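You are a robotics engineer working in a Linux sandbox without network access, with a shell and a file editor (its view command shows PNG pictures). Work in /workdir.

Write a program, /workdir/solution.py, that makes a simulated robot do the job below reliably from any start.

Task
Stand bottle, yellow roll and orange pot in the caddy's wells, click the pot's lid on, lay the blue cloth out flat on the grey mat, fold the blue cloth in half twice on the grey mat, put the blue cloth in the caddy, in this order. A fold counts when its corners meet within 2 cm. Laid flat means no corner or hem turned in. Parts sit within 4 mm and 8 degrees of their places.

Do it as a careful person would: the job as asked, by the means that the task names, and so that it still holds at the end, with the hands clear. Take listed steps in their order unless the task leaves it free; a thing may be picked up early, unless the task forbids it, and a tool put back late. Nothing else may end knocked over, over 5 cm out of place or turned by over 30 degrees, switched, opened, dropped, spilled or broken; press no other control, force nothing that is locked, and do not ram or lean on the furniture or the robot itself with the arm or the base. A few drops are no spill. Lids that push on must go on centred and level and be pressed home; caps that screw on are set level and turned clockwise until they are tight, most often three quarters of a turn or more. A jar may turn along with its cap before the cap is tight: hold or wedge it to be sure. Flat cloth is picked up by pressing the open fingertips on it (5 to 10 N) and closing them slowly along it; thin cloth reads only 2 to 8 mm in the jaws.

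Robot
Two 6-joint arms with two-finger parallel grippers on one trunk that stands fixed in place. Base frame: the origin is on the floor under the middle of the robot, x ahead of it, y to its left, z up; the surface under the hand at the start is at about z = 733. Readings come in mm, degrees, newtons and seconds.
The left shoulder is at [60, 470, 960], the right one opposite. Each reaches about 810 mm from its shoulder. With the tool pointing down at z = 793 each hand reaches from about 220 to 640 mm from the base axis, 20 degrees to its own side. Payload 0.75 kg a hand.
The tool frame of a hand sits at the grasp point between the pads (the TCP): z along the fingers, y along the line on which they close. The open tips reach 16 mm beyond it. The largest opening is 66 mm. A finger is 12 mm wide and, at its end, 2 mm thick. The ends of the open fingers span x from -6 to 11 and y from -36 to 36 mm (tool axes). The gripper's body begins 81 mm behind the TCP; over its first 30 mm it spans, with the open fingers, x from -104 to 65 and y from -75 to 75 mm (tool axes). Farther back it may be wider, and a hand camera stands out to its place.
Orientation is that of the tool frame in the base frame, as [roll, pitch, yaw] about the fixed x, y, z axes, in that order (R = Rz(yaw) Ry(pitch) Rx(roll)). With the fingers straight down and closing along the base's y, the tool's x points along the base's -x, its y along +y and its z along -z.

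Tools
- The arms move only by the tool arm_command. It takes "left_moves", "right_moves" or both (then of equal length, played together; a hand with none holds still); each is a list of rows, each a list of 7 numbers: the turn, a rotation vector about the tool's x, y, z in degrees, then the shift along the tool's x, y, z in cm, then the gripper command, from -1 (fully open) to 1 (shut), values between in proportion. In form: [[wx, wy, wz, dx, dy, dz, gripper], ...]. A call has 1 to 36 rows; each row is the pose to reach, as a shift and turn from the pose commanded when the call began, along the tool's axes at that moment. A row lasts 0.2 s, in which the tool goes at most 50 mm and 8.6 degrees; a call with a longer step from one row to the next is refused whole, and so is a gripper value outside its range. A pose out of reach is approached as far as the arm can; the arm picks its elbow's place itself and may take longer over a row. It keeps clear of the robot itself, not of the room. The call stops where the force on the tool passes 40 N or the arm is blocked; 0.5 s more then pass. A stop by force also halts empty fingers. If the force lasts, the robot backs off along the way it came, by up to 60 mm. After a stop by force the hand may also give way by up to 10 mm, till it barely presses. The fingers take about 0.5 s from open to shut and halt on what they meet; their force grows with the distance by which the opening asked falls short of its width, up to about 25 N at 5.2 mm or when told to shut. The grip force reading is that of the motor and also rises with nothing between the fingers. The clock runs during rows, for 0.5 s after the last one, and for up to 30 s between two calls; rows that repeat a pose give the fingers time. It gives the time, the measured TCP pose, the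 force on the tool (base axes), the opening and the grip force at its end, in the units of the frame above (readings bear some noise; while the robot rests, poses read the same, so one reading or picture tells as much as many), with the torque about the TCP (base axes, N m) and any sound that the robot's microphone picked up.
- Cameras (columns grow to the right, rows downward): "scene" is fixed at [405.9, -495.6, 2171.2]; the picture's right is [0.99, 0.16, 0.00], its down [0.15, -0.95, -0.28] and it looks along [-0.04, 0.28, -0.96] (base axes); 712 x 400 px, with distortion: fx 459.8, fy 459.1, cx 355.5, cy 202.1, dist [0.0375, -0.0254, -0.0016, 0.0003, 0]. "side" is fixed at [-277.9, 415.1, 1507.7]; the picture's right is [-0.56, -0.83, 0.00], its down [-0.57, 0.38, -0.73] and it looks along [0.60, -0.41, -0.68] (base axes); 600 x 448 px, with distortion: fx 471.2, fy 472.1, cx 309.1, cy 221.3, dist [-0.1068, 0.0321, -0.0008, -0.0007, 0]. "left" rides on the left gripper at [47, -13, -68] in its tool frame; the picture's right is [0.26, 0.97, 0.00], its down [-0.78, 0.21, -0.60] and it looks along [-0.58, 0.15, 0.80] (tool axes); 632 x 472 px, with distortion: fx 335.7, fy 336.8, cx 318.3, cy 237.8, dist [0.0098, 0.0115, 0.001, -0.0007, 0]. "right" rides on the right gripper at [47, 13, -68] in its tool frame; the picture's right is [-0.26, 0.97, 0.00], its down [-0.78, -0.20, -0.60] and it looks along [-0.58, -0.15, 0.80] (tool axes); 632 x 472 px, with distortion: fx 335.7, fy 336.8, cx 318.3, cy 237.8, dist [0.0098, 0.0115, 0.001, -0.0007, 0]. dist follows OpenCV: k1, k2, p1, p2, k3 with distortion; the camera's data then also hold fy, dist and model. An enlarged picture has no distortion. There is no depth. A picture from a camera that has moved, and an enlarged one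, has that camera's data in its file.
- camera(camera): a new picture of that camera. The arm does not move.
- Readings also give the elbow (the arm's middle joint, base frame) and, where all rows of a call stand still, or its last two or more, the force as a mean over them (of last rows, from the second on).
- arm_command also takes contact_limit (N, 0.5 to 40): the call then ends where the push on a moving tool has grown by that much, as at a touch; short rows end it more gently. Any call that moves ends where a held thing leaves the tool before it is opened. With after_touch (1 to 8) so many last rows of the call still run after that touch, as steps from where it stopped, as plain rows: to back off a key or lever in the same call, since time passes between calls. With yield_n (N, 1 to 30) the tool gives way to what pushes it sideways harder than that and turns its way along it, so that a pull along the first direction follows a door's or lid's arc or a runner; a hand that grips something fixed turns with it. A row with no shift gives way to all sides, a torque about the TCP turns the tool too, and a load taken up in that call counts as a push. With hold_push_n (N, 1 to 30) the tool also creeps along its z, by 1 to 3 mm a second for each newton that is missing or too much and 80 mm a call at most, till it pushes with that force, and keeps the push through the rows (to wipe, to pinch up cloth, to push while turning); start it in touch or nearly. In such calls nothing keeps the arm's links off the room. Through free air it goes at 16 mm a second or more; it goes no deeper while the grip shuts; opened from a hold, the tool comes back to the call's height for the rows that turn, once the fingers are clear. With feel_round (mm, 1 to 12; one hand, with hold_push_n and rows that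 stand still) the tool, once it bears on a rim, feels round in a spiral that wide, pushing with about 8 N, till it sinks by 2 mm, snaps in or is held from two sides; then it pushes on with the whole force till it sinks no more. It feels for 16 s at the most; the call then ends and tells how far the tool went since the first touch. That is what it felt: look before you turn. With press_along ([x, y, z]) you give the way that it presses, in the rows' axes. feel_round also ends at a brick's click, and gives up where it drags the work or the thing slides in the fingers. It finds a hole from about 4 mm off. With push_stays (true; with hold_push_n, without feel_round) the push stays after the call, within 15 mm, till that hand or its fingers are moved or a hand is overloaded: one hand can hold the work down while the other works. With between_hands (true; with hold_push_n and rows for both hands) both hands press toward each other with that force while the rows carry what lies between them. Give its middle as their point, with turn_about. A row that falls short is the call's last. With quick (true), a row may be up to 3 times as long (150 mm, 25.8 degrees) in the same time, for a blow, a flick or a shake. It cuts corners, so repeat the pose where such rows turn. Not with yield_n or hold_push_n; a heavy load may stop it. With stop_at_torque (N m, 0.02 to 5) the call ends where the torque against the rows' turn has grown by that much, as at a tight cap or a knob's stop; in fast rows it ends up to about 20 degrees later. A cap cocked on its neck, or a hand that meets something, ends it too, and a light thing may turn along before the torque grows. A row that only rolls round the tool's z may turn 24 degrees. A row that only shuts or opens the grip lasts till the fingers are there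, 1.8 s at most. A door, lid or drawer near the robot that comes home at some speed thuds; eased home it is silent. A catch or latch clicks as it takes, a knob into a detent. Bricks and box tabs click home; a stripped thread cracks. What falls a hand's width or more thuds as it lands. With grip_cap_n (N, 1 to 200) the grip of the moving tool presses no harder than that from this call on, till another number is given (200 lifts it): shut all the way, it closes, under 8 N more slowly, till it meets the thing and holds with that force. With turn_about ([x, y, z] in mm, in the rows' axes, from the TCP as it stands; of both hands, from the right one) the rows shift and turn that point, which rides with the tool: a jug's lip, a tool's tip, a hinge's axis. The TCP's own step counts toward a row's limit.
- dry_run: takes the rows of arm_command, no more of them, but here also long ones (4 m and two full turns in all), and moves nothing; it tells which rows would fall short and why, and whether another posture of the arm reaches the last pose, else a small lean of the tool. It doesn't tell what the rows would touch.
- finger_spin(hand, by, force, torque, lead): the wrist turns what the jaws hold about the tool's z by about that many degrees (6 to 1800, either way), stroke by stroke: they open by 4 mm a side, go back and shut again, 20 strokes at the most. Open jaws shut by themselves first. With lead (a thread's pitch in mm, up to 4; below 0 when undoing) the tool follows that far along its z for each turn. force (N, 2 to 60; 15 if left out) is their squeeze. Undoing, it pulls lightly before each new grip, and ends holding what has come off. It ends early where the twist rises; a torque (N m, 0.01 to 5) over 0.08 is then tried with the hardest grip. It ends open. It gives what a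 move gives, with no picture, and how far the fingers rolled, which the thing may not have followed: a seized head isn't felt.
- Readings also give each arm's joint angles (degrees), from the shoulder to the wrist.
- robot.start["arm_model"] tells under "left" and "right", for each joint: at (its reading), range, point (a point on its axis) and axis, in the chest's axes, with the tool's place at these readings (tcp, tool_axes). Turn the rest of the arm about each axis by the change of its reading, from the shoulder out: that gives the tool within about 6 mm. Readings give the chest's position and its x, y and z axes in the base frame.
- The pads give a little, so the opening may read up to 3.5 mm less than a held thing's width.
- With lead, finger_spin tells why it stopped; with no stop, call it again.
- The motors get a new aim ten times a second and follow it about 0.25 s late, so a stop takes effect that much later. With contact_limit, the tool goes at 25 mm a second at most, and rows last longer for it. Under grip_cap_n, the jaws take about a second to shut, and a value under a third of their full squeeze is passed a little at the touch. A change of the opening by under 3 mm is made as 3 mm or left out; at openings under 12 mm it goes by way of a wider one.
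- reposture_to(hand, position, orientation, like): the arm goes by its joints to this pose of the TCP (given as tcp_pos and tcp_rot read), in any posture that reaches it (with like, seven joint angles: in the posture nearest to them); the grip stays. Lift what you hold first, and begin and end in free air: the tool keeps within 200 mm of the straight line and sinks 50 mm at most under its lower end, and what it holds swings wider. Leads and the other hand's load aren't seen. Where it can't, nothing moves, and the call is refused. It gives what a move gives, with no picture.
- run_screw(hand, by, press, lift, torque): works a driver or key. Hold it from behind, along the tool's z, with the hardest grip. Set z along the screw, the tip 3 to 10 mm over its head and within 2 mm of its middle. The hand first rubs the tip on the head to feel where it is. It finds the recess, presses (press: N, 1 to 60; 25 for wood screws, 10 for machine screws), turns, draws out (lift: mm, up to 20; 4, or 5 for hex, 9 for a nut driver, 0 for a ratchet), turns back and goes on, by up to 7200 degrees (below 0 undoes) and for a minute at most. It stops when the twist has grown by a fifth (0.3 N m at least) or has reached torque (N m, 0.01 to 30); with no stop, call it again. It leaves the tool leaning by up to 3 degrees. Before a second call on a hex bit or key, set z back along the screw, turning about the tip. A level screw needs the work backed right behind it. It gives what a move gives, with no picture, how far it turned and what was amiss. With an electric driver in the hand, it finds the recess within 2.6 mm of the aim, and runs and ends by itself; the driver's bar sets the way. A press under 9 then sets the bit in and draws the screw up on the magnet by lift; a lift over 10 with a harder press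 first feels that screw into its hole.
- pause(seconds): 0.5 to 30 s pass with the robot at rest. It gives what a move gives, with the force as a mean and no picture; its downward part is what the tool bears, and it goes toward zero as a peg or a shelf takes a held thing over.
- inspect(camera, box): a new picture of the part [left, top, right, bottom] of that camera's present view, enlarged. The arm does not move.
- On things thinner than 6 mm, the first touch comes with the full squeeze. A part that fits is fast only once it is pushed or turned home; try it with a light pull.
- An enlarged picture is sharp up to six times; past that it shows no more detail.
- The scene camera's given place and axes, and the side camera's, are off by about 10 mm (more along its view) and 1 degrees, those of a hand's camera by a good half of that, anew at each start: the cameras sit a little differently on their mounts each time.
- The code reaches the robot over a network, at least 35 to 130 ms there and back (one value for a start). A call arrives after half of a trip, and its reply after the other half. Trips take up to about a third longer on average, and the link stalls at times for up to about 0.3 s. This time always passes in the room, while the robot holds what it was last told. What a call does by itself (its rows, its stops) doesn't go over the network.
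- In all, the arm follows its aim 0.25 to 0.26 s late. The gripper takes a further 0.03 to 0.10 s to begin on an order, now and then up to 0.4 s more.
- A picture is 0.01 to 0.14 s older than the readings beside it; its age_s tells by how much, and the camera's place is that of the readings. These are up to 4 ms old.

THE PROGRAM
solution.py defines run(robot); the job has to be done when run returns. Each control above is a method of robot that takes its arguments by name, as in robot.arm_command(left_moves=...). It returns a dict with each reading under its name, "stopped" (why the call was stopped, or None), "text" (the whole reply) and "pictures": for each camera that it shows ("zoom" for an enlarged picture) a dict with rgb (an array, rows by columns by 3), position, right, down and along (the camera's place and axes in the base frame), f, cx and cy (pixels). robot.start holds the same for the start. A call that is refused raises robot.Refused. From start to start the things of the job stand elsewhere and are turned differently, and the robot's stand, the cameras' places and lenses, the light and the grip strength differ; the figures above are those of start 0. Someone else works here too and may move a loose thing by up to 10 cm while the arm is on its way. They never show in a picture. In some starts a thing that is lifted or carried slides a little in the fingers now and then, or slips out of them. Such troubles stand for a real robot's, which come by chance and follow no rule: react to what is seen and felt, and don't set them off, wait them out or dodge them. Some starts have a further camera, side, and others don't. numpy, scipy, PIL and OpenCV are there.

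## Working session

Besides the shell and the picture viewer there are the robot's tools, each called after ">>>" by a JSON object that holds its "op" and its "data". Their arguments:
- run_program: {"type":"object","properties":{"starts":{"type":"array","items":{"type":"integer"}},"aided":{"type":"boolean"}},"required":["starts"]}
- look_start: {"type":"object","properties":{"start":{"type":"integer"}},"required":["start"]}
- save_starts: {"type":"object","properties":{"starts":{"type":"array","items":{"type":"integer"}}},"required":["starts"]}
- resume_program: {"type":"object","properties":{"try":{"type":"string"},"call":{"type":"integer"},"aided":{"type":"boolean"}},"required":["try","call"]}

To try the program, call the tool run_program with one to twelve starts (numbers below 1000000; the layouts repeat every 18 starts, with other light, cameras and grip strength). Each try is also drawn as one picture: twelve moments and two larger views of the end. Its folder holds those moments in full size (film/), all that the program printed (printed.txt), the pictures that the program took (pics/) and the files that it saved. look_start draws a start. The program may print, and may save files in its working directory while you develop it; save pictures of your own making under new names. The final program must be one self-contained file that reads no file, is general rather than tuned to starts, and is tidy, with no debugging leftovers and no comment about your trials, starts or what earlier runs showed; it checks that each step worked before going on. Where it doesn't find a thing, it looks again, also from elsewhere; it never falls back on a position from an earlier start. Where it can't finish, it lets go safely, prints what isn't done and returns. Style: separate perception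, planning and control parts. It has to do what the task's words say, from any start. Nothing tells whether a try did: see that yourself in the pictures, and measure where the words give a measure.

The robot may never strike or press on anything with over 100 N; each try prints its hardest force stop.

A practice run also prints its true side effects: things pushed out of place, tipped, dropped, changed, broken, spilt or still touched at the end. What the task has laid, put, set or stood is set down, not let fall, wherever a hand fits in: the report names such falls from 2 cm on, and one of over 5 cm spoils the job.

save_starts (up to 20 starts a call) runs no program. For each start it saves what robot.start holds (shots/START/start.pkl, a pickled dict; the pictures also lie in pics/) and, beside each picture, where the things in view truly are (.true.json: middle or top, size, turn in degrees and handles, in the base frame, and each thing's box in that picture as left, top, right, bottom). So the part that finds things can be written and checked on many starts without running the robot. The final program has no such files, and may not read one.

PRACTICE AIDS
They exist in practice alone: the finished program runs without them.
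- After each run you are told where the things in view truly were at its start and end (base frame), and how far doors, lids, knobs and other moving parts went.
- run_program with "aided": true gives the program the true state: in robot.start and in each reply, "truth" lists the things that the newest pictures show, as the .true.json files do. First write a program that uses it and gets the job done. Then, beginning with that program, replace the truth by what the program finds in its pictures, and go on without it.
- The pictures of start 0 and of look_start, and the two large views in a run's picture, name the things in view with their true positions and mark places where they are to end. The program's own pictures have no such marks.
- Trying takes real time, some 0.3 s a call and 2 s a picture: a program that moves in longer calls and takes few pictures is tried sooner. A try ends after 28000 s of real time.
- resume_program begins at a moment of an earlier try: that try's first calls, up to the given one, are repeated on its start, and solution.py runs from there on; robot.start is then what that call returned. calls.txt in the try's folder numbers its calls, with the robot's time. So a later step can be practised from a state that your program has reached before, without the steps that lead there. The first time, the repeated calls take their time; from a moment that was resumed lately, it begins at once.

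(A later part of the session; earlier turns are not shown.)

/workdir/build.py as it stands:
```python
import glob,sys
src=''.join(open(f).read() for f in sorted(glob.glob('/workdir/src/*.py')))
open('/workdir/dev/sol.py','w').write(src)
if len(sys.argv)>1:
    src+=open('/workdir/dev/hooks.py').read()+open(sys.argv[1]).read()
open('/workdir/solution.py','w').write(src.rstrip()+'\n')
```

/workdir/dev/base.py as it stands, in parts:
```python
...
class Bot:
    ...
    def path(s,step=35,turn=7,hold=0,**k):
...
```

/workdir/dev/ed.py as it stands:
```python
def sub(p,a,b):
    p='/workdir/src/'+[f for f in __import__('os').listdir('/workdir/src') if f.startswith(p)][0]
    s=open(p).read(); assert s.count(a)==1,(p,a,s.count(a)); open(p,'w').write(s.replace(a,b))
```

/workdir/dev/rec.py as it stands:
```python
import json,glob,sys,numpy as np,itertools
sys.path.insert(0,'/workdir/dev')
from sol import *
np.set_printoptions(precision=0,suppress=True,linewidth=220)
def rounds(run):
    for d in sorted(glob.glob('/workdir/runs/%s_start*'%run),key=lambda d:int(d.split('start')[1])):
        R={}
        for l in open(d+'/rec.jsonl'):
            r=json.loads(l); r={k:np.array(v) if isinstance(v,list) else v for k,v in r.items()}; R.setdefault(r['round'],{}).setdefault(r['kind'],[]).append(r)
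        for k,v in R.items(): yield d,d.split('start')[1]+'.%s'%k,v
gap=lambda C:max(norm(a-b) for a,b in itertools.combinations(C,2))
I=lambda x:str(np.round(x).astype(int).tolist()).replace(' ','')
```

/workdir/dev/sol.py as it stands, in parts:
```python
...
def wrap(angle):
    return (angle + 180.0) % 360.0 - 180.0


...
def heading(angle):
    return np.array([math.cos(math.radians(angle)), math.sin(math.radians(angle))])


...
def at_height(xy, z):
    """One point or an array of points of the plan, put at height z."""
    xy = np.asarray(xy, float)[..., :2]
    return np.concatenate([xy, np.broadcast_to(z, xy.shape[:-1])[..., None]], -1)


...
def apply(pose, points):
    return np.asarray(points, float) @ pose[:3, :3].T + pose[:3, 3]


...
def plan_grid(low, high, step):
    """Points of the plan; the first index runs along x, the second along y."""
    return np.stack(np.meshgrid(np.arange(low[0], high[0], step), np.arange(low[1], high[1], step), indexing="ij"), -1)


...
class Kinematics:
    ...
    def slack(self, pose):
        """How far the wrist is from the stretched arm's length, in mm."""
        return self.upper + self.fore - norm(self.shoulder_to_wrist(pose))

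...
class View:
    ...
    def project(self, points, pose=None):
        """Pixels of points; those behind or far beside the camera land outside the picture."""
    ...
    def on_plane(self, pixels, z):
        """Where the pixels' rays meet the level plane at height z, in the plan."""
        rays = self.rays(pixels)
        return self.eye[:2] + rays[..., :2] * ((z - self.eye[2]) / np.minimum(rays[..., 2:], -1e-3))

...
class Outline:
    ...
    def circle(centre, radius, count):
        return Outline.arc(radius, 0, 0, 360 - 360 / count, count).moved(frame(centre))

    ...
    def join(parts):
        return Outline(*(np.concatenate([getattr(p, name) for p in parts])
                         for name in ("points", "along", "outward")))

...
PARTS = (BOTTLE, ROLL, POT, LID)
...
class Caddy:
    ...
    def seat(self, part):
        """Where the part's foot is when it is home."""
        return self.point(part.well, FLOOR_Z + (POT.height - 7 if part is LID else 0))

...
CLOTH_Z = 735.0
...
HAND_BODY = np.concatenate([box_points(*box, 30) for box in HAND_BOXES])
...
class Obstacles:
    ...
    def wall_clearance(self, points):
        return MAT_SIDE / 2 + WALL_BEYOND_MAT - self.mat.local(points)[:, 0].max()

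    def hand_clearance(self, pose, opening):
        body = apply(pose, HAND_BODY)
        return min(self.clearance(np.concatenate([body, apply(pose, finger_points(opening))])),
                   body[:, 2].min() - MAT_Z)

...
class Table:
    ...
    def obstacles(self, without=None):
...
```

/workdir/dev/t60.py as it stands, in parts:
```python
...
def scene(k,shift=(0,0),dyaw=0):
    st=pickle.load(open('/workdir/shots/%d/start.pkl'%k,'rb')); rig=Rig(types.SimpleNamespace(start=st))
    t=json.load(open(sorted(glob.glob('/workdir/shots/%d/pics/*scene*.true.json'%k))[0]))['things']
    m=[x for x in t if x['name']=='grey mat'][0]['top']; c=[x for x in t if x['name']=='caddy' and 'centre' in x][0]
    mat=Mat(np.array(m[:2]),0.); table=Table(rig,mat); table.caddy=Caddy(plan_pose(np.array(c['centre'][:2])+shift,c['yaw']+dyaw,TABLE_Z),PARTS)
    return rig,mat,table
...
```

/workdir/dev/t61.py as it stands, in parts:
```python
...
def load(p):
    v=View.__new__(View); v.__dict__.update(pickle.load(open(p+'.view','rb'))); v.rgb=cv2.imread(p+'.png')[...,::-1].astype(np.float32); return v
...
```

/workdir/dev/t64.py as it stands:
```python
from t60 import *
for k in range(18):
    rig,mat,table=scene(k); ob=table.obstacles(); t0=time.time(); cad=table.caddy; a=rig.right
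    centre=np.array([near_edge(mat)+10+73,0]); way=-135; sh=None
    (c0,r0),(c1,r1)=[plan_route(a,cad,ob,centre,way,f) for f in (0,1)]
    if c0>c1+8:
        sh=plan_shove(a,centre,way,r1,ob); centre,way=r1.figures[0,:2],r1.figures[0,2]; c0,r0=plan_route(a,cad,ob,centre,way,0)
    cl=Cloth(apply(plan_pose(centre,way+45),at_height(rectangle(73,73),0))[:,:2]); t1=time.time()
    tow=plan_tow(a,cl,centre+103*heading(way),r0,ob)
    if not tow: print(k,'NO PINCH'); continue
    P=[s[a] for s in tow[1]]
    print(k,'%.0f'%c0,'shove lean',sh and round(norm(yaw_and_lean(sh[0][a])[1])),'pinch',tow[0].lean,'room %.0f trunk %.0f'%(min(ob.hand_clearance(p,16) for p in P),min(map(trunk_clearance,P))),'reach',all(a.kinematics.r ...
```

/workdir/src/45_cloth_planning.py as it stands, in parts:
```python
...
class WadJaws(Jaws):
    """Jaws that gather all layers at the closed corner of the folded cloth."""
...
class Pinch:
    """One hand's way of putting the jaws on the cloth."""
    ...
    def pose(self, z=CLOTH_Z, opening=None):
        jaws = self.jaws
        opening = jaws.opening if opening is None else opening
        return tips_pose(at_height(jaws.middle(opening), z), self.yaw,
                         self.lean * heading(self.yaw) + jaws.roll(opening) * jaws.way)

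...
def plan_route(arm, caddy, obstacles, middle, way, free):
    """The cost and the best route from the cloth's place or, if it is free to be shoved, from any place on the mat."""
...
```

View /workdir/pics/m.png

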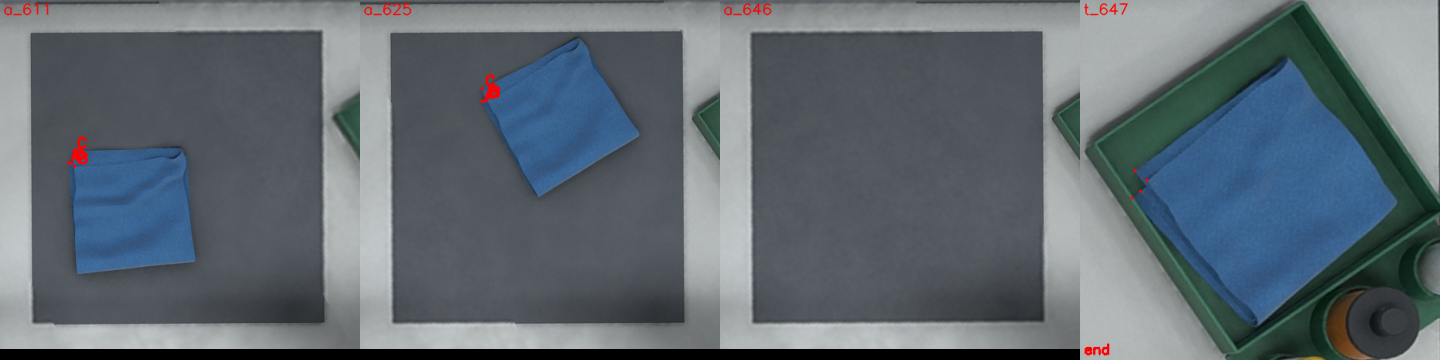

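```bash
cd /workdir/dev && cat > t65.py <<'EOF'
from t60 import *
k=8; rig,mat,table=scene(k); ob=table.obstacles(); cad=table.caddy; a=rig.right
c1,r1=plan_route(a,cad,ob,np.array([393,0]),-135,1); print(c1,r1.figures)
centre,way=r1.figures[0,:2],r1.figures[0,2]
j=WadJaws(centre+103*heading(way),-heading(way),30)
for lean in range(-12,41,4):
    p=Pinch(a,j,way+90,lean); print(lean,[round(a.kinematics.slack(q)) for q in (p.pose(CLOTH_Z-10),p.pose(CLOTH_Z+40))],ob.hand_clearance(p.pose(),53),ob.wall_clearance(apply(p.pose(),HAND_BODY)))
print([(p.name,cad.seat(p).round(),p.height,p.radius) for p in PARTS])
EOF
python3 t65.py; cat a1.py | head -40; ls -t ../dev/*.py | head -20
```

```text
100.26560878050358 [[ 575.5  -50.9 -104.4  141.1 -289.   -26.4   72.2 -115.5]]
-12 [-3, -3] -15.512009567205268 -15.512009567205268
-8 [8, 7] -5.7417293430224845 -5.7417293430224845
-4 [18, 18] 1.310532916113294 4.72564780042012
0 [29, 28] 0.770185654151522 14.4076935844422
4 [39, 39] 1.3383248219914528 22.06744307088627
8 [49, 49] 0.12819724374821817 30.28562384207669
12 [58, 58] 0.0758526716089456 39.022674211403796
16 [67, 68] 2.0435238104483915 48.23649453147755
20 [76, 76] 0.8513238362465927 57.882651565555534
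24 [84, 85] -0.7788192795327404 67.91459425202515
28 [91, 93] 3.2945225800148776 78.2838798124493
32 [97, 100] 3.023273857943277 88.94040910322019
36 [103, 106] 1.1094635033231626 99.83267006574772
40 [108, 112] 0.35599784507588517 110.90798809058447
[('bottle', array([ 400., -299.,  734.]), 104, 20), ('roll', array([ 517., -211.,  734.]), 85, 14), ('pot', array([ 460., -253.,  734.]), 60, 26), ('lid', array([ 460., -253.,  787.]), 27, 27)]
from rec import *
for d,n,R in rounds(sys.argv[1]):
    if 'stowed' not in R: continue
    s=R['stowed'][0]; c=apply(s['caddy'],at_height(TRAY_CENTRE,0)); h=R.get('hanging',[None])[0]
    if not h: print(n,'no hang'); continue
    F=inverse(plan_pose(c[:2],h['way'],734)); i=R['in'][0]
    print(n,s['view'],'e%d sw%d pl%d'%(s['end'],h['sway'],h['plean']),'op',h['open'],'rm%d'%h['room'],'gaps',I([gap(R['fold2'][0]['C']),gap(h['C']),gap(i['C']),gap(s['C'])]),'hang',I(apply(F,h['C'].mean(0))-apply(F,h['tips'])),'hl',I(F[:2,:2]@h['lean']),'tips',I(apply(F,i['tips'])),'end',I(apply(F,s['C'])))
../dev/t65.py
../dev/sol.py
../dev/e93.py
../dev/t64.py
../dev/t63.py
../dev/e92.py
../dev/kst.py
../dev/e91.py
../dev/a11.py
../dev/a10.py
../dev/e90.py
../dev/multi.py
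../dev/multi_old.py
../dev/ed.py
../dev/t62.py
../dev/e89.py
../dev/t61.py
../dev/e88.py
../dev/t60.py
../dev/e87.py
```

```bash
cd /workdir && python3 - <<'EOF'
import sys; sys.path.insert(0,'dev')
from ed import sub
sub('45','-part.radius - 85)','-part.radius - 112)')
sub('80','FOUR_LAYERS = 2.6','FOUR_LAYERS = 2.2')
EOF
python3 build.py && cd dev && python3 t64.py | cut -c1-110 | grep -E "^(0|1|2|6|8|9|15|16) "
cat > a12.py <<'EOF'
from rec import *
# fold 2 detail: corners relative to the bottom corner, frame: x along fold way, y left
for d,n,R in rounds(sys.argv[1]):
    if 'fold2' not in R: continue
    f=R['fold2'][0]; t=R['turned'][0]; H=[h for h in R['held'] if h['layers']==2]; L=[h for h in R['released'] if h['layers']==2]; D=[h for h in R['drawn'] if h['layers']==2]
    if not H: continue
    C=t['C']; far=np.argsort(-C[:,0]); lo=sorted(far[:2],key=lambda k:C[k,2]); up=sorted(far[2:],key=lambda k:-C[k,2]); o=lo+up  # bottom, 2nd, 3rd, top
    rel=lambda C:I((C[o]-C[o[0]]+(0,0,C[o[0],2]-734))[1:])
    print(n,'strip far',I(C[o[1]]-C[o[0]]),'near',I(C[o[2]]-C[o[3]]),'| held',rel(H[0]['C']),'tips',I(H[0]['tips'][0]-H[0]['C'][o[0]]),'tgt',I(H[0]['target'][0]-H[0]['C'][o[0],:2]),'| rel',rel(L[0]['C']),'| end',rel(f['C']),'%.0f'%gap(f['C']),f['view'])
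EOF
python3 a12.py 119
```

```text
0 16 shove lean None pinch 0 room 4 trunk 6 reach True leans 0 0 0 0 10 10 10 10 10 10 0 0 0 0 0 0 0 0 0 0 0 0
1 26 shove lean 16 pinch 0 room 7 trunk 162 reach True leans 0 2 10 16 19 22 23 24 23 23 18 14 12 8 2 0 0 0 0 
2 6 shove lean 16 pinch 12 room 4 trunk 203 reach True leans 0 0 0 0 0 0 0 0 0 0 0 0 2 4 4 4 2 0 0 0 0 0 0 0 0
6 53 shove lean None pinch 0 room 2 trunk 5 reach True leans 0 0 0 0 0 0 0 0 0 0 0 0 0 0 0 0 0 0 0 0 0 0 0 0 1
8 99 shove lean 24 pinch 4 room 1 trunk 236 reach True leans 6 6 14 18 24 25 26 26 26 24 20 18 14 10 4 0 0 0 0
9 36 shove lean 20 pinch 0 room -1 trunk 29 reach True leans 2 3 12 18 22 23 23 21 17 13 8 0 0 0 0 0 0 0 0 0 0
15 7 shove lean 16 pinch 0 room 4 trunk 177 reach True leans 0 0 0 0 0 0 0 0 0 0 0 0 0 0 0 0 0 0 0 0 0 0 0 0 0
16 16 shove lean None pinch 0 room 4 trunk 81 reach True leans 0 0 0 0 0 0 0 0 0 0 0 0 0 0 0 0 0 0 0 0 0 0 0 0
62.0 strip far [2,-2,1] near [2,-4,8] | held [[4,-2,4],[-19,-9,30],[-20,-4,13]] tips [-21,-16,11] tgt [0,4] | rel [[3,-2,3],[9,-9,2],[-5,-10,10]] | end [[3,-2,3],[10,-9,2],[-4,-7,8]] 15 553
62.1 strip far [-1,-9,2] near [1,-2,5] | held [[1,-9,1],[-23,5,17],[-25,11,13]] tips [-29,-6,7] tgt [0,7] | rel [[1,-9,1],[8,-13,1],[-12,0,14]] | end [[0,-9,1],[7,-14,1],[-12,1,14]] 27 1030
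63.0 strip far [-1,-2,4] near [3,23,2] | held [[-2,-2,7],[-17,-6,19],[-5,-28,20]] tips [-6,-25,10] tgt [4,-2] | rel [[-2,-2,6],[7,-1,13],[13,-29,6]] | end [[-2,-1,4],[14,1,2],[15,-26,5]] 30 605
64.0 strip far [-3,-5,2] near [2,10,7] | held [[-2,-5,7],[-12,-7,25],[-11,-17,14]] tips [-13,-17,8] tgt [0,0] | rel [[-1,-5,4],[8,-3,7],[-2,-19,9]] | end [[-1,-5,3],[9,-2,5],[3,-11,9]] 13 645
64.1 strip far [0,-2,2] near [3,-9,6] | held [[0,-3,2],[-16,-10,23],[-31,-6,13]] tips [-18,-18,12] tgt [-3,-1] | rel [[0,-3,2],[2,-5,6],[-11,-5,9]] | end [[0,-2,2],[2,-4,5],[-7,-4,10]] 13 952
67.0 strip far [0,-4,1] near [-1,7,1] | held [[0,-4,3],[-15,-5,27],[-18,-12,23]] tips [-19,-20,11] tgt [-4,0] | rel [[1,-4,2],[3,3,4],[-1,-4,6]] | end [[1,-4,1],[4,5,3],[-1,2,5]] 10 586
67.1 strip far [-1,-7,2] near [5,2,1] | held [[6,-5,1],[15,-1,27],[17,-5,14]] tips [19,-10,11] tgt [33,11] | rel [[7,-5,1],[9,-1,18],[9,-11,26]] | end [[7,-4,1],[12,14,7],[9,-7,23]] 27 869
70.1 strip far [5,-3,3] near [7,-1,1] | held [[5,-1,3],[-8,-7,21],[-7,-5,10]] tips [-10,-17,12] tgt [6,0] | rel [[5,-3,3],[10,-8,8],[-4,-4,6]] | end [[5,-2,2],[10,-8,6],[-3,-3,6]] 14 997
71.1 strip far [-7,0,4] near [7,6,3] | held [[-6,0,2],[-12,-21,10],[-12,-19,14]] tips [-13,-23,10] tgt [0,-3] | rel [[-7,-1,4],[-8,-23,7],[1,-17,8]] | end [[-6,-1,4],[-7,-21,7],[2,-16,7]] 23 840
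72.0 strip far [-3,10,3] near [3,-4,2] | held [[-4,10,4],[-21,8,18],[-22,6,10]] tips [-24,1,8] tgt [-4,20] | rel [[-3,10,4],[3,-1,7],[-5,-7,8]] | end [[-4,9,4],[2,-1,6],[-5,-6,6]] 15 594
72.1 strip far [2,-3,3] near [1,-4,0] | held [[2,-3,6],[-14,-6,21],[-16,-1,22]] tips [-17,-16,9] tgt [-2,2] | rel [[2,-2,4],[3,-7,4],[-2,-2,5]] | end [[1,-3,4],[3,-7,5],[-3,-1,5]] 9 982
73.0 strip far [3,-12,5] near [1,0,3] | held [[3,-8,4],[-16,-15,28],[-17,-7,15]] tips [-17,-20,9] tgt [1,2] | rel [[3,-8,5],[11,1,1],[-5,-6,16]] | end [[4,-7,4],[14,3,0],[-2,-1,14]] 22 841
73.1 strip far [1,1,2] near [-1,-6,9] | held [[-5,3,6],[-12,-13,22],[-15,-8,8]] tips [-13,-17,6] tgt [-1,1] | rel [[-6,4,6],[6,-7,7],[-12,-5,13]] | end [[-5,3,6],[6,-7,5],[-12,-4,14]] 20 1255
74.0 strip far [6,1,3] near [4,-3,7] | held [[5,1,1],[-12,3,27],[-12,-4,12]] tips [-14,-10,14] tgt [1,7] | rel [[5,1,3],[21,-3,0],[11,-2,13]] | end [[6,0,3],[22,-4,0],[15,-2,7]] 22 604
74.1 strip far [1,-12,6] near [1,2,2] | held [[0,-11,9],[-9,-2,23],[-10,-8,21]] tips [-13,-13,13] tgt [2,4] | rel [[3,-10,5],[10,-4,10],[1,-8,11]] | end [[3,-9,4],[10,-3,8],[2,0,9]] 12 933
77.1 strip far [-5,7,0] near [3,-3,0] | held [[-6,6,0],[-17,1,24],[-18,-1,24]] tips [-19,-12,9] tgt [-4,6] | rel [[-5,7,0],[25,2,0],[-41,-2,21]] | end [[-5,7,0],[25,3,0],[-39,-2,17]] 66 847
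77.2 strip far [4,-10,1] near [3,-1,2] | held [[5,-11,5],[-10,-8,25],[-11,-8,24]] tips [-12,-20,14] tgt [4,-1] | rel [[5,-11,4],[17,-9,6],[10,-15,13]] | end [[5,-11,4],[18,-8,6],[11,-12,12]] 20 1074
```

```bash
cd /workdir/dev && cat t61.py | head -12; cat > a13.py <<'EOF'
from rec import *
from t61 import load
tiles=[]; kind=sys.argv[2]; names=sys.argv[3:]
for d,n,R in rounds(sys.argv[1]):
    if kind not in R or (names and n not in names): continue
    f=R[kind][0]; v=load(d+'/v_'+f['view']); c=f['quad'].mean(0); lo,hi=c-100,c+100; s=.6
    P=plan_grid(lo,hi,s); px=v.project(at_height(P,738)).astype(np.float32)
    im=np.ascontiguousarray(cv2.remap(v.rgb,px[...,0],px[...,1],cv2.INTER_CUBIC)[::-1,::-1,::-1]).clip(0,255); im=(255*(im/255)**.8).astype(np.uint8)[:333,:333].copy()
    for q in f['C']:
        z=q[2]; q=v.on_plane(v.project(q),738); cv2.circle(im,(int((hi[1]-q[1])/s),int((hi[0]-q[0])/s)),2,(0,0,255) if z<743 else (0,255,255),-1)
    cv2.putText(im,'%s g%.0f'%(n,gap(f['C'])),(5,325),0,.6,(0,0,255),2); tiles.append(im)
k=5; tiles+=[np.zeros_like(tiles[0])]*(-len(tiles)%k)
cv2.imwrite('/workdir/pics/m.png',np.vstack([np.hstack(tiles[i:i+k]) for i in range(0,len(tiles),k)]))
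EOF
python3 a13.py 119 fold2
```

```text
import pickle,sys
from sol import *
def load(p):
    v=View.__new__(View); v.__dict__.update(pickle.load(open(p+'.view','rb'))); v.rgb=cv2.imread(p+'.png')[...,::-1].astype(np.float32); return v
if __name__=='__main__':
  ims=[]
  for n in (655,690):
    v=load('/workdir/runs/116_start40/p_%d'%n); im=np.ascontiguousarray(v.rgb[...,::-1]).astype(np.uint8)
    for a in range(-20,61,10):
        for b in range(-50,51,10):
            P=apply(plan_pose((403.4,-265.),90.4,735),np.array([[a,b,0.]])); px=v.project(P)
            cv2.circle(im,tuple(px[0].astype(int)),3 if (a,b)!=(10,30) else 6,(0,255,0) if v.shows(px)[0] else (0,0,255),-1)
```

View /workdir/pics/m.png

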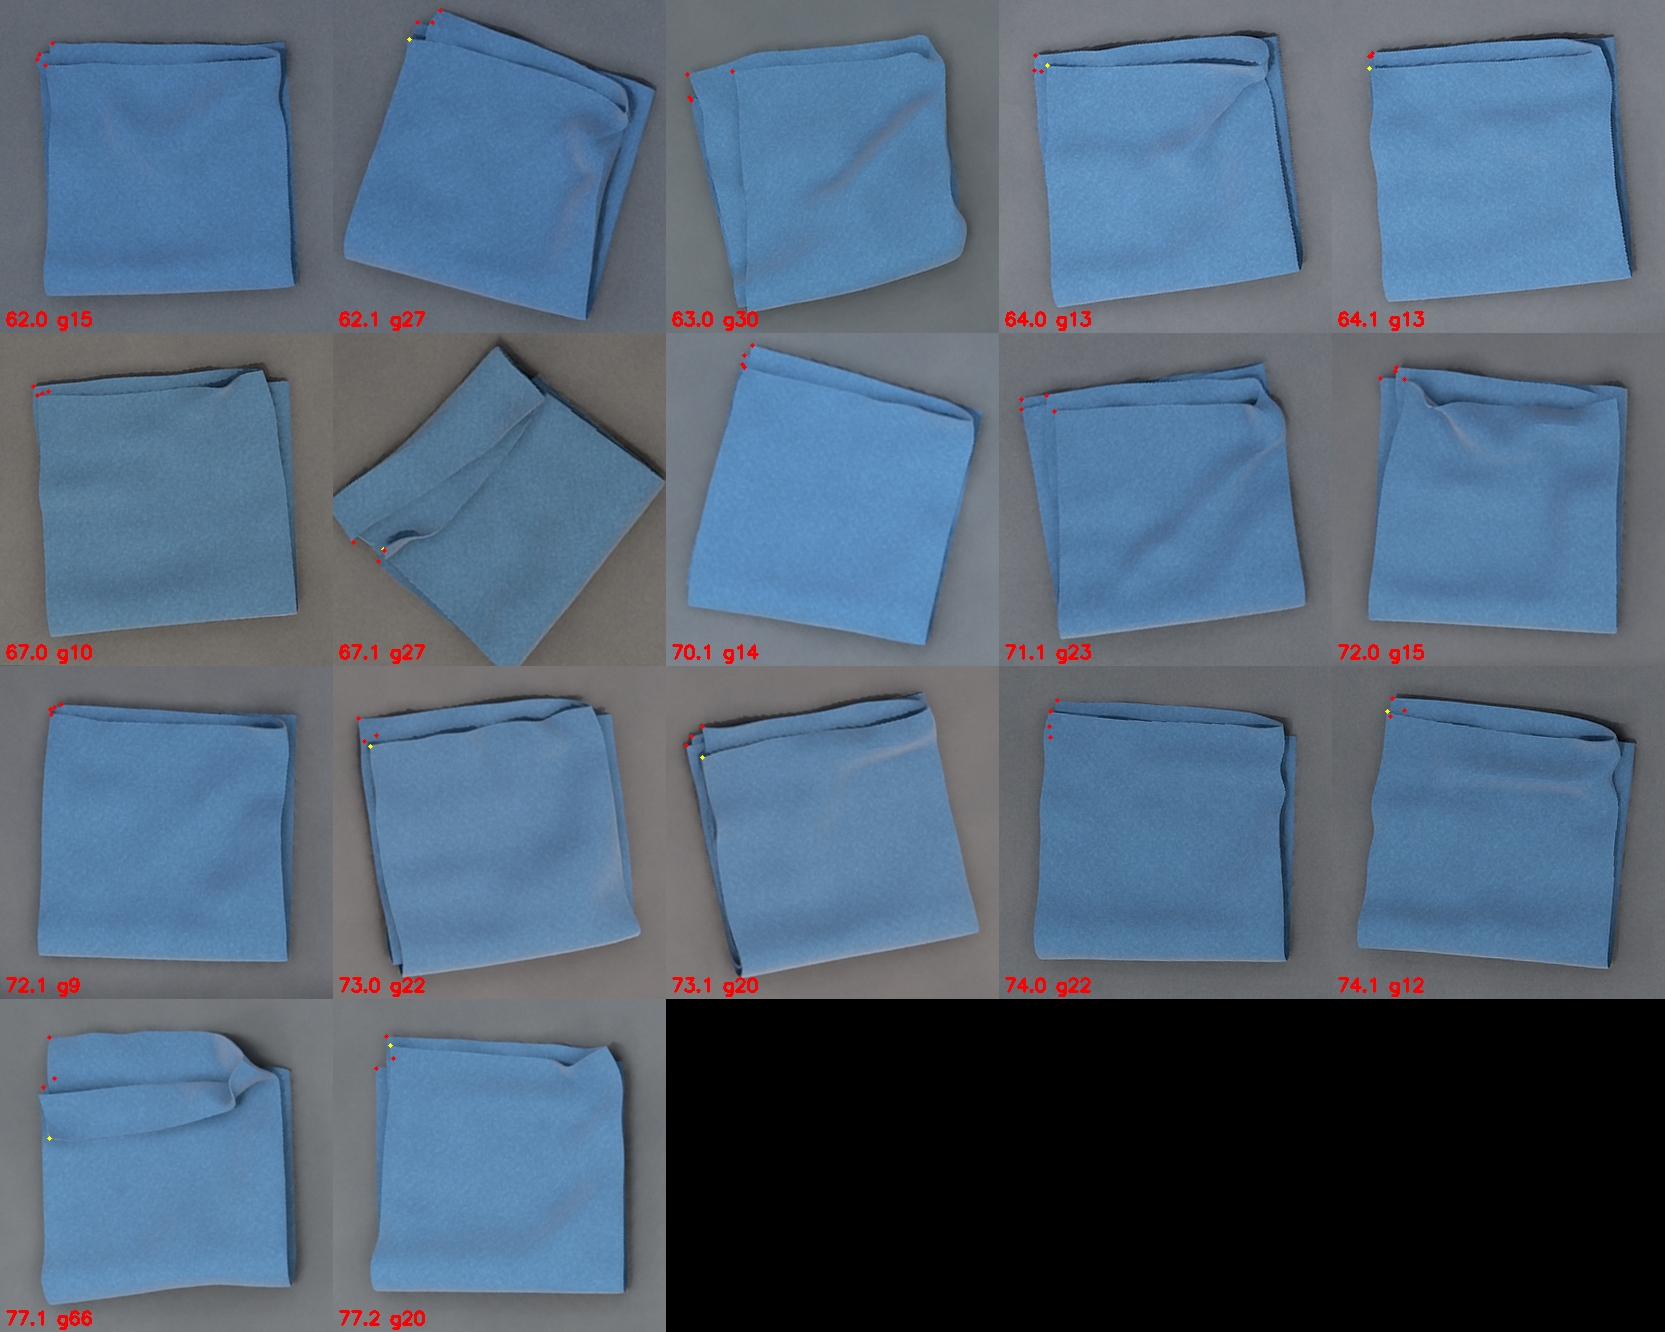

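```bash
cd /workdir/dev && cat > a14.py <<'EOF'
from rec import *
for d,n,R in rounds(sys.argv[1]):
    if 'turned' not in R: continue
    t=R['turned'][0]; C=t['C']; far=np.argsort(-C[:,0]); up=sorted(far[2:],key=lambda k:-C[k,2])
    P=[p for p in R['pinch'] if p['n']>t['n'] and len(p['ps'])==2]
    if not P: continue
    ch=[c for c in R.get('check',[]) if not c['across']]
    p=P[0]['ps'][0]
    print(n,'near',I(C[up[0]]-C[up[1]]),'zb %.0f'%(C[up[1],2]-734),'edge',I(np.array(p['edge'])-C[up[1],:2]),'y%d l%d'%(wrap(p['yaw']),p['lean']),'|',' '.join('o%.1f/s%.1f/z%d,%d'%(c['open'][0],c['share'],c['C'][up[0],2]-734,c['C'][up[1],2]-734) for c in ch),'|',[(x['ok'],x['ps'][0]['got'],x['ps'][1]['got']) for x in P])
EOF
python3 a14.py 119; cat e84.py; for r in 108 109 110 111 112; do echo == $r; cut -c1-200 ../runs/${r}_start40/log.txt | head -40 | grep -v "^LOOK" | head -14; done
```

```text
62.0 near [2,-4,8] zb 0 edge [3,-14] y88 l-8 | o2.2/s0.0/z43,27 | [(True, 2.2, 1.9)]
62.1 near [1,-2,5] zb 0 edge [0,-17] y88 l-4 | o2.5/s0.0/z38,34 | [(True, 2.5, 2.2)]
63.0 near [3,23,2] zb 5 edge [3,3] y95 l-20 | o2.1/s0.0/z34,32 | [(True, 2.1, 3.0)]
64.0 near [2,10,7] zb 1 edge [1,-5] y92 l-8 | o1.8/s0.1/z40,29 | [(True, 1.8, 1.8)]
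64.1 near [3,-9,6] zb 0 edge [2,-18] y90 l-8 | o2.3/s0.0/z37,25 | [(True, 2.3, 1.8)]
67.0 near [-1,7,1] zb 0 edge [-1,-10] y89 l-4 | o1.7/s0.9/z30,1 o1.7/s0.9/z28,2 o1.9/s0.7/z25,1 o2.6/s0.0/z43,34 | [(False, 0.0, 1.4), (True, 2.6, 2.6)]
67.1 near [5,2,1] zb 0 edge [-1,-13] y89 l-8 | o1.9/s0.0/z41,29 | [(True, 1.9, 2.4)]
70.0 near [4,-1,9] zb 0 edge [0,-13] y77 l-8 | o2.0/s1.0/z41,0 o1.5/s1.0/z48,0 o1.8/s1.0/z40,0 o1.0/s1.0/z38,0 | [(False, 1.0, 2.0)]
70.1 near [7,-1,1] zb 1 edge [0,-14] y83 l-8 | o2.0/s0.0/z41,31 | [(True, 2.0, 1.8)]
71.0 near [-2,0,2] zb 0 edge [-1,-15] y86 l-8 | o1.8/s0.8/z27,1 o1.8/s0.7/z26,1 o1.8/s0.6/z28,1 o1.6/s0.9/z27,2 | [(False, 1.6, 2.3)]
71.1 near [7,6,3] zb 1 edge [1,-11] y91 l-8 | o1.6/s1.0/z7,34 o1.6/s0.9/z7,35 o1.8/s1.0/z8,25 o1.8/s0.0/z26,31 | [(True, 1.8, 1.8)]
72.0 near [3,-4,2] zb 1 edge [1,-15] y87 l-8 | o1.8/s1.0/z40,1 o2.2/s0.0/z38,30 | [(True, 2.2, 2.5)]
72.1 near [1,-4,0] zb 8 edge [1,-15] y90 l-8 | o2.9/s0.0/z39,41 | [(True, 2.9, 1.8)]
73.0 near [1,0,3] zb 0 edge [0,-15] y90 l-4 | o1.9/s0.0/z41,28 | [(True, 1.9, 2.2)]
73.1 near [-1,-6,9] zb 0 edge [-3,-16] y89 l-8 | o1.6/s0.9/z36,0 o1.9/s0.0/z37,22 | [(True, 1.9, 2.2)]
74.0 near [4,-3,7] zb 0 edge [1,-15] y88 l-4 | o2.2/s0.0/z37,22 | [(True, 2.2, 2.2)]
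74.1 near [1,2,2] zb 3 edge [-1,-13] y85 l-8 | o2.2/s0.0/z36,35 | [(True, 2.2, 1.9)]
74.2 near [9,13,0] zb 0 edge [1,-2] y91 l-24 | o1.9/s0.8/z22,2 o1.5/s0.8/z37,2 o1.5/s0.8/z36,0 o1.5/s0.9/z26,0 | [(False, 1.5, 2.2)]
77.0 near [8,19,5] zb 0 edge [6,2] y92 l-8 | o1.6/s0.6/z42,0 o1.5/s0.6/z40,0 o1.6/s0.5/z38,0 o1.6/s0.5/z41,0 | [(False, 1.6, 2.2)]
77.1 near [3,-3,0] zb 8 edge [0,-17] y92 l-4 | o2.4/s0.0/z38,37 | [(True, 2.4, 2.5)]
77.2 near [3,-1,2] zb 0 edge [1,-12] y89 l-8 | o2.2/s0.0/z37,35 | [(True, 2.2, 2.5)]
exec(open('/workdir/dev/cw.py').read())
V=[[('cross',22,66,9),('cross',28,66,9),('cross',48,66,10),('diag',45,66,10)]]
class MidJaws(Jaws):
    def __init__(s,c,way,op): s.edge=s.anchor=c; s.way=way; s.opening=op; s.depth=op
    held=property(lambda s:s.anchor)
    def middle(s,w): return s.anchor
    def roll(s,w): return 0.
def run(robot):
    rig,mat,table,work=resume(robot,'/workdir/runs/098_start40/folded0.pkl'); rebase(rig); H=work.hands; a=rig.right; ob=table.obstacles()
    v=counter('e84')
    def TC(): rig.robot.camera(camera='scene'); return true_corners(rig,mat)[0]
    for dr,d,op,press in V[v%len(V)]:
        q=quiet_look(work); O=q.corners[1]; u=unit(unit(q.corners[0]-O)+unit(q.corners[2]-O))
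        j=MidJaws(O+d*u,u if dr=='diag' else left_of(u),op); H.PRESS=press
        p=plan_pinches(a,[(0,j)],bearing(-u),ob)[0][1]; F=inverse(plan_pose(O,bearing(u),734)); C0=TC()
        rig.travel({a:p.pose(CLOTH_Z+40)},height=880,opening=op); rig.touch_down({a:p.pose()},press); tipshot(rig,a,'down')
        for ws in (np.linspace(op,30,11)[1:],np.linspace(30,0,10)[1:]):
            rig.play({a:[(p.closing_pose(w),w) for w in ws]},hold_push_n=press); tipshot(rig,a,'%.1f'%a.opening)
        o=a.opening; rig.lift_off({a:shifted(p.pose(CLOTH_Z+42,0),at_height(15*u,0))}); C1=TC(); tips=a.tips
        tipshot(rig,a,'%s %d %.1f'%(dr,d,a.opening))
        rig.move({a:p.pose(CLOTH_Z+4,0)},speed=60,pressing=True); rig.set_opening([a],66,rows=6,pressing=True); rig.move({a:p.pose(CLOTH_Z+45,66)},pressing=True)
        C2=TC(); G=lambda C:'%.0f'%max(norm(x-y) for x,y in itertools.combinations(C,2)); I=lambda C:apply(F,C).round().astype(int).tolist()
        log(dr,d,press,'lean',p.lean,'open',o,'\n  before',I(C0),G(C0),'\n  lifted',I(C1),G(C1),'tips',I(tips),'\n  after ',I(C2),G(C2))
        park(rig); plan_shot(rig,mat,q.corners.mean(0)-110,q.corners.mean(0)+110,'end')
== 108
way -55.71742385472126 pinch 4.143144593341702 0 [0. 0.]
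     .cloth_share 0.00
== 109
way -55.74038416481736 pinch 3.867207497340331 0 [0. 0.]
     .cloth_share 0.00
     .pinch r y3 l0 -> 8.4
lifted tips [-356.  131.   29.] yaw 60 lean [-11.   6.] [[-417, 239, 0], [-414, 231, 10], [-404, 248, 0], [-415, 236, 4]] gap 22 8.4
hang tips [-136.   -0.  178.] yaw 90 lean [-1.  0.] [[-191, -20, 0], [-132, 27, 41], [-123, 36, 29], [-190, -19, 3]] gap 93 8.4
in tips [-30.  -3.  69.] yaw 90 lean [-0. -0.] [[-196, -25, 1], [-139, 37, -1], [-131, 46, -2], [-194, -24, 4]] gap 96 8.4
in tips [51. -1. 10.] yaw 90 lean [ 0. -0.] [[-159, -49, -3], [-74, 55, 22], [-82, 64, 14], [-154, -45, -1]] gap 137 8.4
let tips [57.  1. 57.] yaw 90 lean [0. 0.] [[-158, -48, -3], [-74, 55, 22], [-82, 64, 14], [-154, -45, -1]] gap 136 39.5
== 110
flap diag 24 5 lean 0 open 1.9 
  before [[0, -10, 0], [9, -9, 10], [-5, 5, 0], [3, -8, 4]] 22 
  lifted [[16, -11, 0], [47, -10, 28], [46, -1, 32], [19, -10, 4]] 45 tips [48, -2, 21] 
  after  [[12, -12, 0], [11, -6, 14], [3, 6, 12], [15, -10, 2]] 24
flap far 22 5 lean 8 open 1.9 
  before [[24, -19, 0], [19, -16, 14], [5, -13, 12], [25, -16, 2]] 24 
  lifted [[44, -26, 0], [49, -19, 25], [46, -11, 23], [46, -22, 4]] 27 tips [47, 2, 23] 
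  after  [[34, -25, 0], [23, -22, 12], [8, -18, 9], [36, -22, 2]] 29
   [text] 665 ['stopped in row 7 (left hand): the held thing left the tool; the commanded pose is now the measured one']
   [text] 666 ['stopped in row 2 (left hand): the held thing left the tool; the commanded pose is now the measured one']
   [text] 667 ['stopped in row 2 (left hand): the held thing left the tool; the commanded pose is now the measured one']
flap side 22 5 lean 0 open 7.2 
  before [[-1, 1, 0], [2, 11, 12], [7, 26, 9], [2, -2, 2]] 29 
  lifted [[7, 10, 0], [42, 12, 63], [42, 27, 48], [15, 0, 10]] 72 tips [40, 0, 43] 
== 111
far 20 3.0 lean 4 open 1.5 
  before [[18, -11, 10], [-2, -10, 0], [13, -14, 4], [12, -18, 0]] 22 
  lifted [[57, -10, 40], [36, -7, 21], [37, -19, 3], [36, -23, 0]] 47 tips [45, 2, 24] 
  after  [[22, -16, 4], [5, -10, 0], [34, -20, 3], [33, -23, 0]] 30
far 20 3.0 lean 0 open 1.9 
  before [[14, -11, 4], [-2, -3, 0], [25, -17, 3], [23, -19, 0]] 30 
  lifted [[43, -10, 19], [44, -4, 21], [48, -18, 4], [46, -22, 0]] 28 tips [45, 1, 22] 
  after  [[14, -10, 2], [3, -5, 5], [32, -16, 3], [30, -19, 0]] 31
far 20 2.3 lean 0 open 1.5 
  before [[11, -9, 2], [0, -4, 5], [29, -16, 3], [27, -18, 0]] 31 
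  lifted [[43, -11, 20], [42, -4, 19], [54, -18, 3], [52, -20, 0]] 27 tips [44, -3, 21] 
  after  [[16, -11, 2], [11, -2, 4], [37, -16, 3], [35, -18, 0]] 30
far 20 3.7 lean 0 open 0.8 
  before [[6, -14, 2], [2, -4, 4], [28, -19, 3], [25, -21, 0]] 30 
== 112
cross 22 9 lean 0 open 3.4 
  before [[7, 6, 9], [6, 6, 0], [6, 2, 1], [3, -2, 4]] 10 
  lifted [[25, 5, 32], [11, -12, 3], [29, 2, 22], [27, 2, 21]] 36 tips [36, 4, 11] 
  after  [[8, -9, 24], [2, -14, 0], [14, -12, 11], [7, -18, 15]] 25
cross 28 9 lean 0 open 3.8 
  before [[7, 8, 24], [0, 4, 0], [13, 4, 11], [5, -1, 15]] 25 
  lifted [[29, 3, 47], [11, -16, 0], [32, -1, 25], [34, 0, 37]] 54 tips [45, 1, 14] 
  after  [[6, -6, 36], [-1, -19, 0], [15, -7, 14], [13, -17, 30]] 39
cross 48 10 lean 0 open 5.7 
  before [[4, 13, 36], [-5, 1, 0], [12, 10, 14], [9, 0, 30]] 39 
  lifted [[23, 14, 53], [5, 7, 5], [21, 1, 31], [28, -1, 48]] 52 tips [63, 3, 11] 
  after  [[2, 10, 46], [-10, 3, 2], [6, -3, 31], [7, -5, 42]] 46
diag 45 10 lean 0 open 2.7 
  before [[13, 6, 46], [1, -1, 2], [18, -7, 31], [19, -9, 42]] 46 
```

```bash
cd /workdir && grep -l "THICKNESS" dev/e*.py | tr '\n' ' '; for f in $(grep -l "096_start40" dev/e*.py); do echo "== $f"; cat $f | cut -c1-330; done; for r in $(grep -l "096_start40" runs/*/solution.py | cut -d/ -f2); do echo == $r; grep -v "^LOOK" runs/$r/log.txt | cut -c1-170 | head -24; done
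```

```text
dev/e82.py dev/e83.py 
```

```bash
cd /workdir && for r in runs/07[89]_* runs/08* runs/09[0-8]*; do n=$(grep -c "" $r/log.txt 2>/dev/null); echo -n "$(basename $r):$n:$(grep -o "runs/[0-9]*_start[0-9]*/[a-z0-9]*" $r/solution.py | tail -1 | cut -d/ -f2-) "; done; echo; grep -l "turned\|strip" dev/e[67]*.py; cat dev/e76.py dev/e77.py | cut -c1-300
```

```text
078_start36:68: 078_start37:51: 078_start38:58: 078_start39:65: 078_start40:60: 078_start41:31: 078_start42:64: 078_start43:57: 078_start44:50: 078_start45:52: 078_start46:68: 078_start47:70: 079_start36:42:078_start36/flat0 080_start36:13:078_start36/flat0 081_start36:18:078_start36/flat0 082_start40:14:078_start40/flat0 083_start40:15:078_start40/flat0 084_start40:18:078_start40/flat0 085_start40:17:078_start40/flat0 086_start40:13:078_start40/flat0 087_start40:16:078_start40/flat0 088_start40:10:078_start40/flat0 089_start40:14:078_start40/flat0 090_start40:14:078_start40/flat0 091_start40:28:078_start40/flat0 092_start40:25:078_start40/flat0 093_start40:32:078_start40/flat0 094_start40:38:078_start40/flat0 095_start40:18:078_start40/flat0 096_start40:20:078_start40/flat0 097_start40:12:078_start40/flat0 098_start40:59:078_start40/flat0 
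dev/e62.py
exec(open('/workdir/dev/cw.py').read())
def run(robot):
    rig,mat,table,work=resume(robot,'/workdir/runs/098_start40/folded0.pkl'); rebase(rig); H=work.hands; a=rig.right; ob=table.obstacles()
    v=counter('e76')
    q=quiet_look(work); c=table.caddy.point(TRAY_CENTRE)
    Stowing.WAY_IN=[((-235,190),(-190,125),(-134,70),(-80,50),(40,42),(88,22),(100,9)),((-150,195),(-110,172),(-70,150),(0,85),(48,45),(88,22),(100,9))][v%2]
    s=plan_stowing(a,q,1,table.caddy,ob); turn=wrap(s.pinch.yaw-s.bar.way)
    W=[{a:holding_pose(a,p,s.way+turn,15*heading(s.way)*(k>2),ob)} for k,p in enumerate(s.places)]
    F=inverse(plan_pose(c[:2],s.way,734)); log('way',s.way,'pinch',s.pinch.yaw,s.pinch.lean,'room',[round(ob.hand_clearance(w[a],4)) for w in W])
    def show(tag):
        p=a.tips; P=box_points((min(p[0],c[0])-130,max(p[0],c[0])+130),(min(p[1],c[1])-130,max(p[1],c[1])+130),(735,p[2]),1000)
        save_view(rig.close_up(P,'side'),'s_%03d'%rig.robot.n)
        C=true_corners(rig,mat)[0]; y,l=yaw_and_lean(a.pose)
        log(tag,'tips',apply(F,p).round(),'yaw %.0f'%wrap(y-s.way),'lean',(F[:2,:2]@l).round(),apply(F,C).round().astype(int).tolist(),'gap %.0f'%max(norm(x-y) for x,y in itertools.combinations(C,2)))
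    H.pinch([s.pinch]); H.carry(s.way_over(),speed=120); show('hang')
    for part in (W[:3],W[3:5],W[5:]):
        H.carry(part,speed=70)
        if part[-1] is W[-1]: rig.settle(W[-1],2)
        show('in')
    rig.play({a:[(shifted(a.aim,at_height(-w/2*heading(s.way),up)),w) for w,up in ((8,1),(16,3),(26,5),(26,5),(26,15),(26,45))]},pressing=True); show('let'); SHOT['folding']=1; work.look()
exec(open('/workdir/dev/multi.py').read())
def pack_caddy(rig,undone):
    SHOT['rig']=rig; rebase(rig); w=SHOT['work']; q=Quad(w.look()); SHOT['folding']=1; log('STOW',w.stow(q,1)); w.pack()
_multi=run
def run(robot):
    rig,mat,table,work=resume(robot,'/workdir/runs/098_start40/folded0.pkl'); SHOT['M']=mat; SHOT['work']=work; g=globals(); g['ROUNDS']=1
    g['Spy']=lambda r:rig.robot; g['Rig']=lambda r:rig
    _multi(robot)
```

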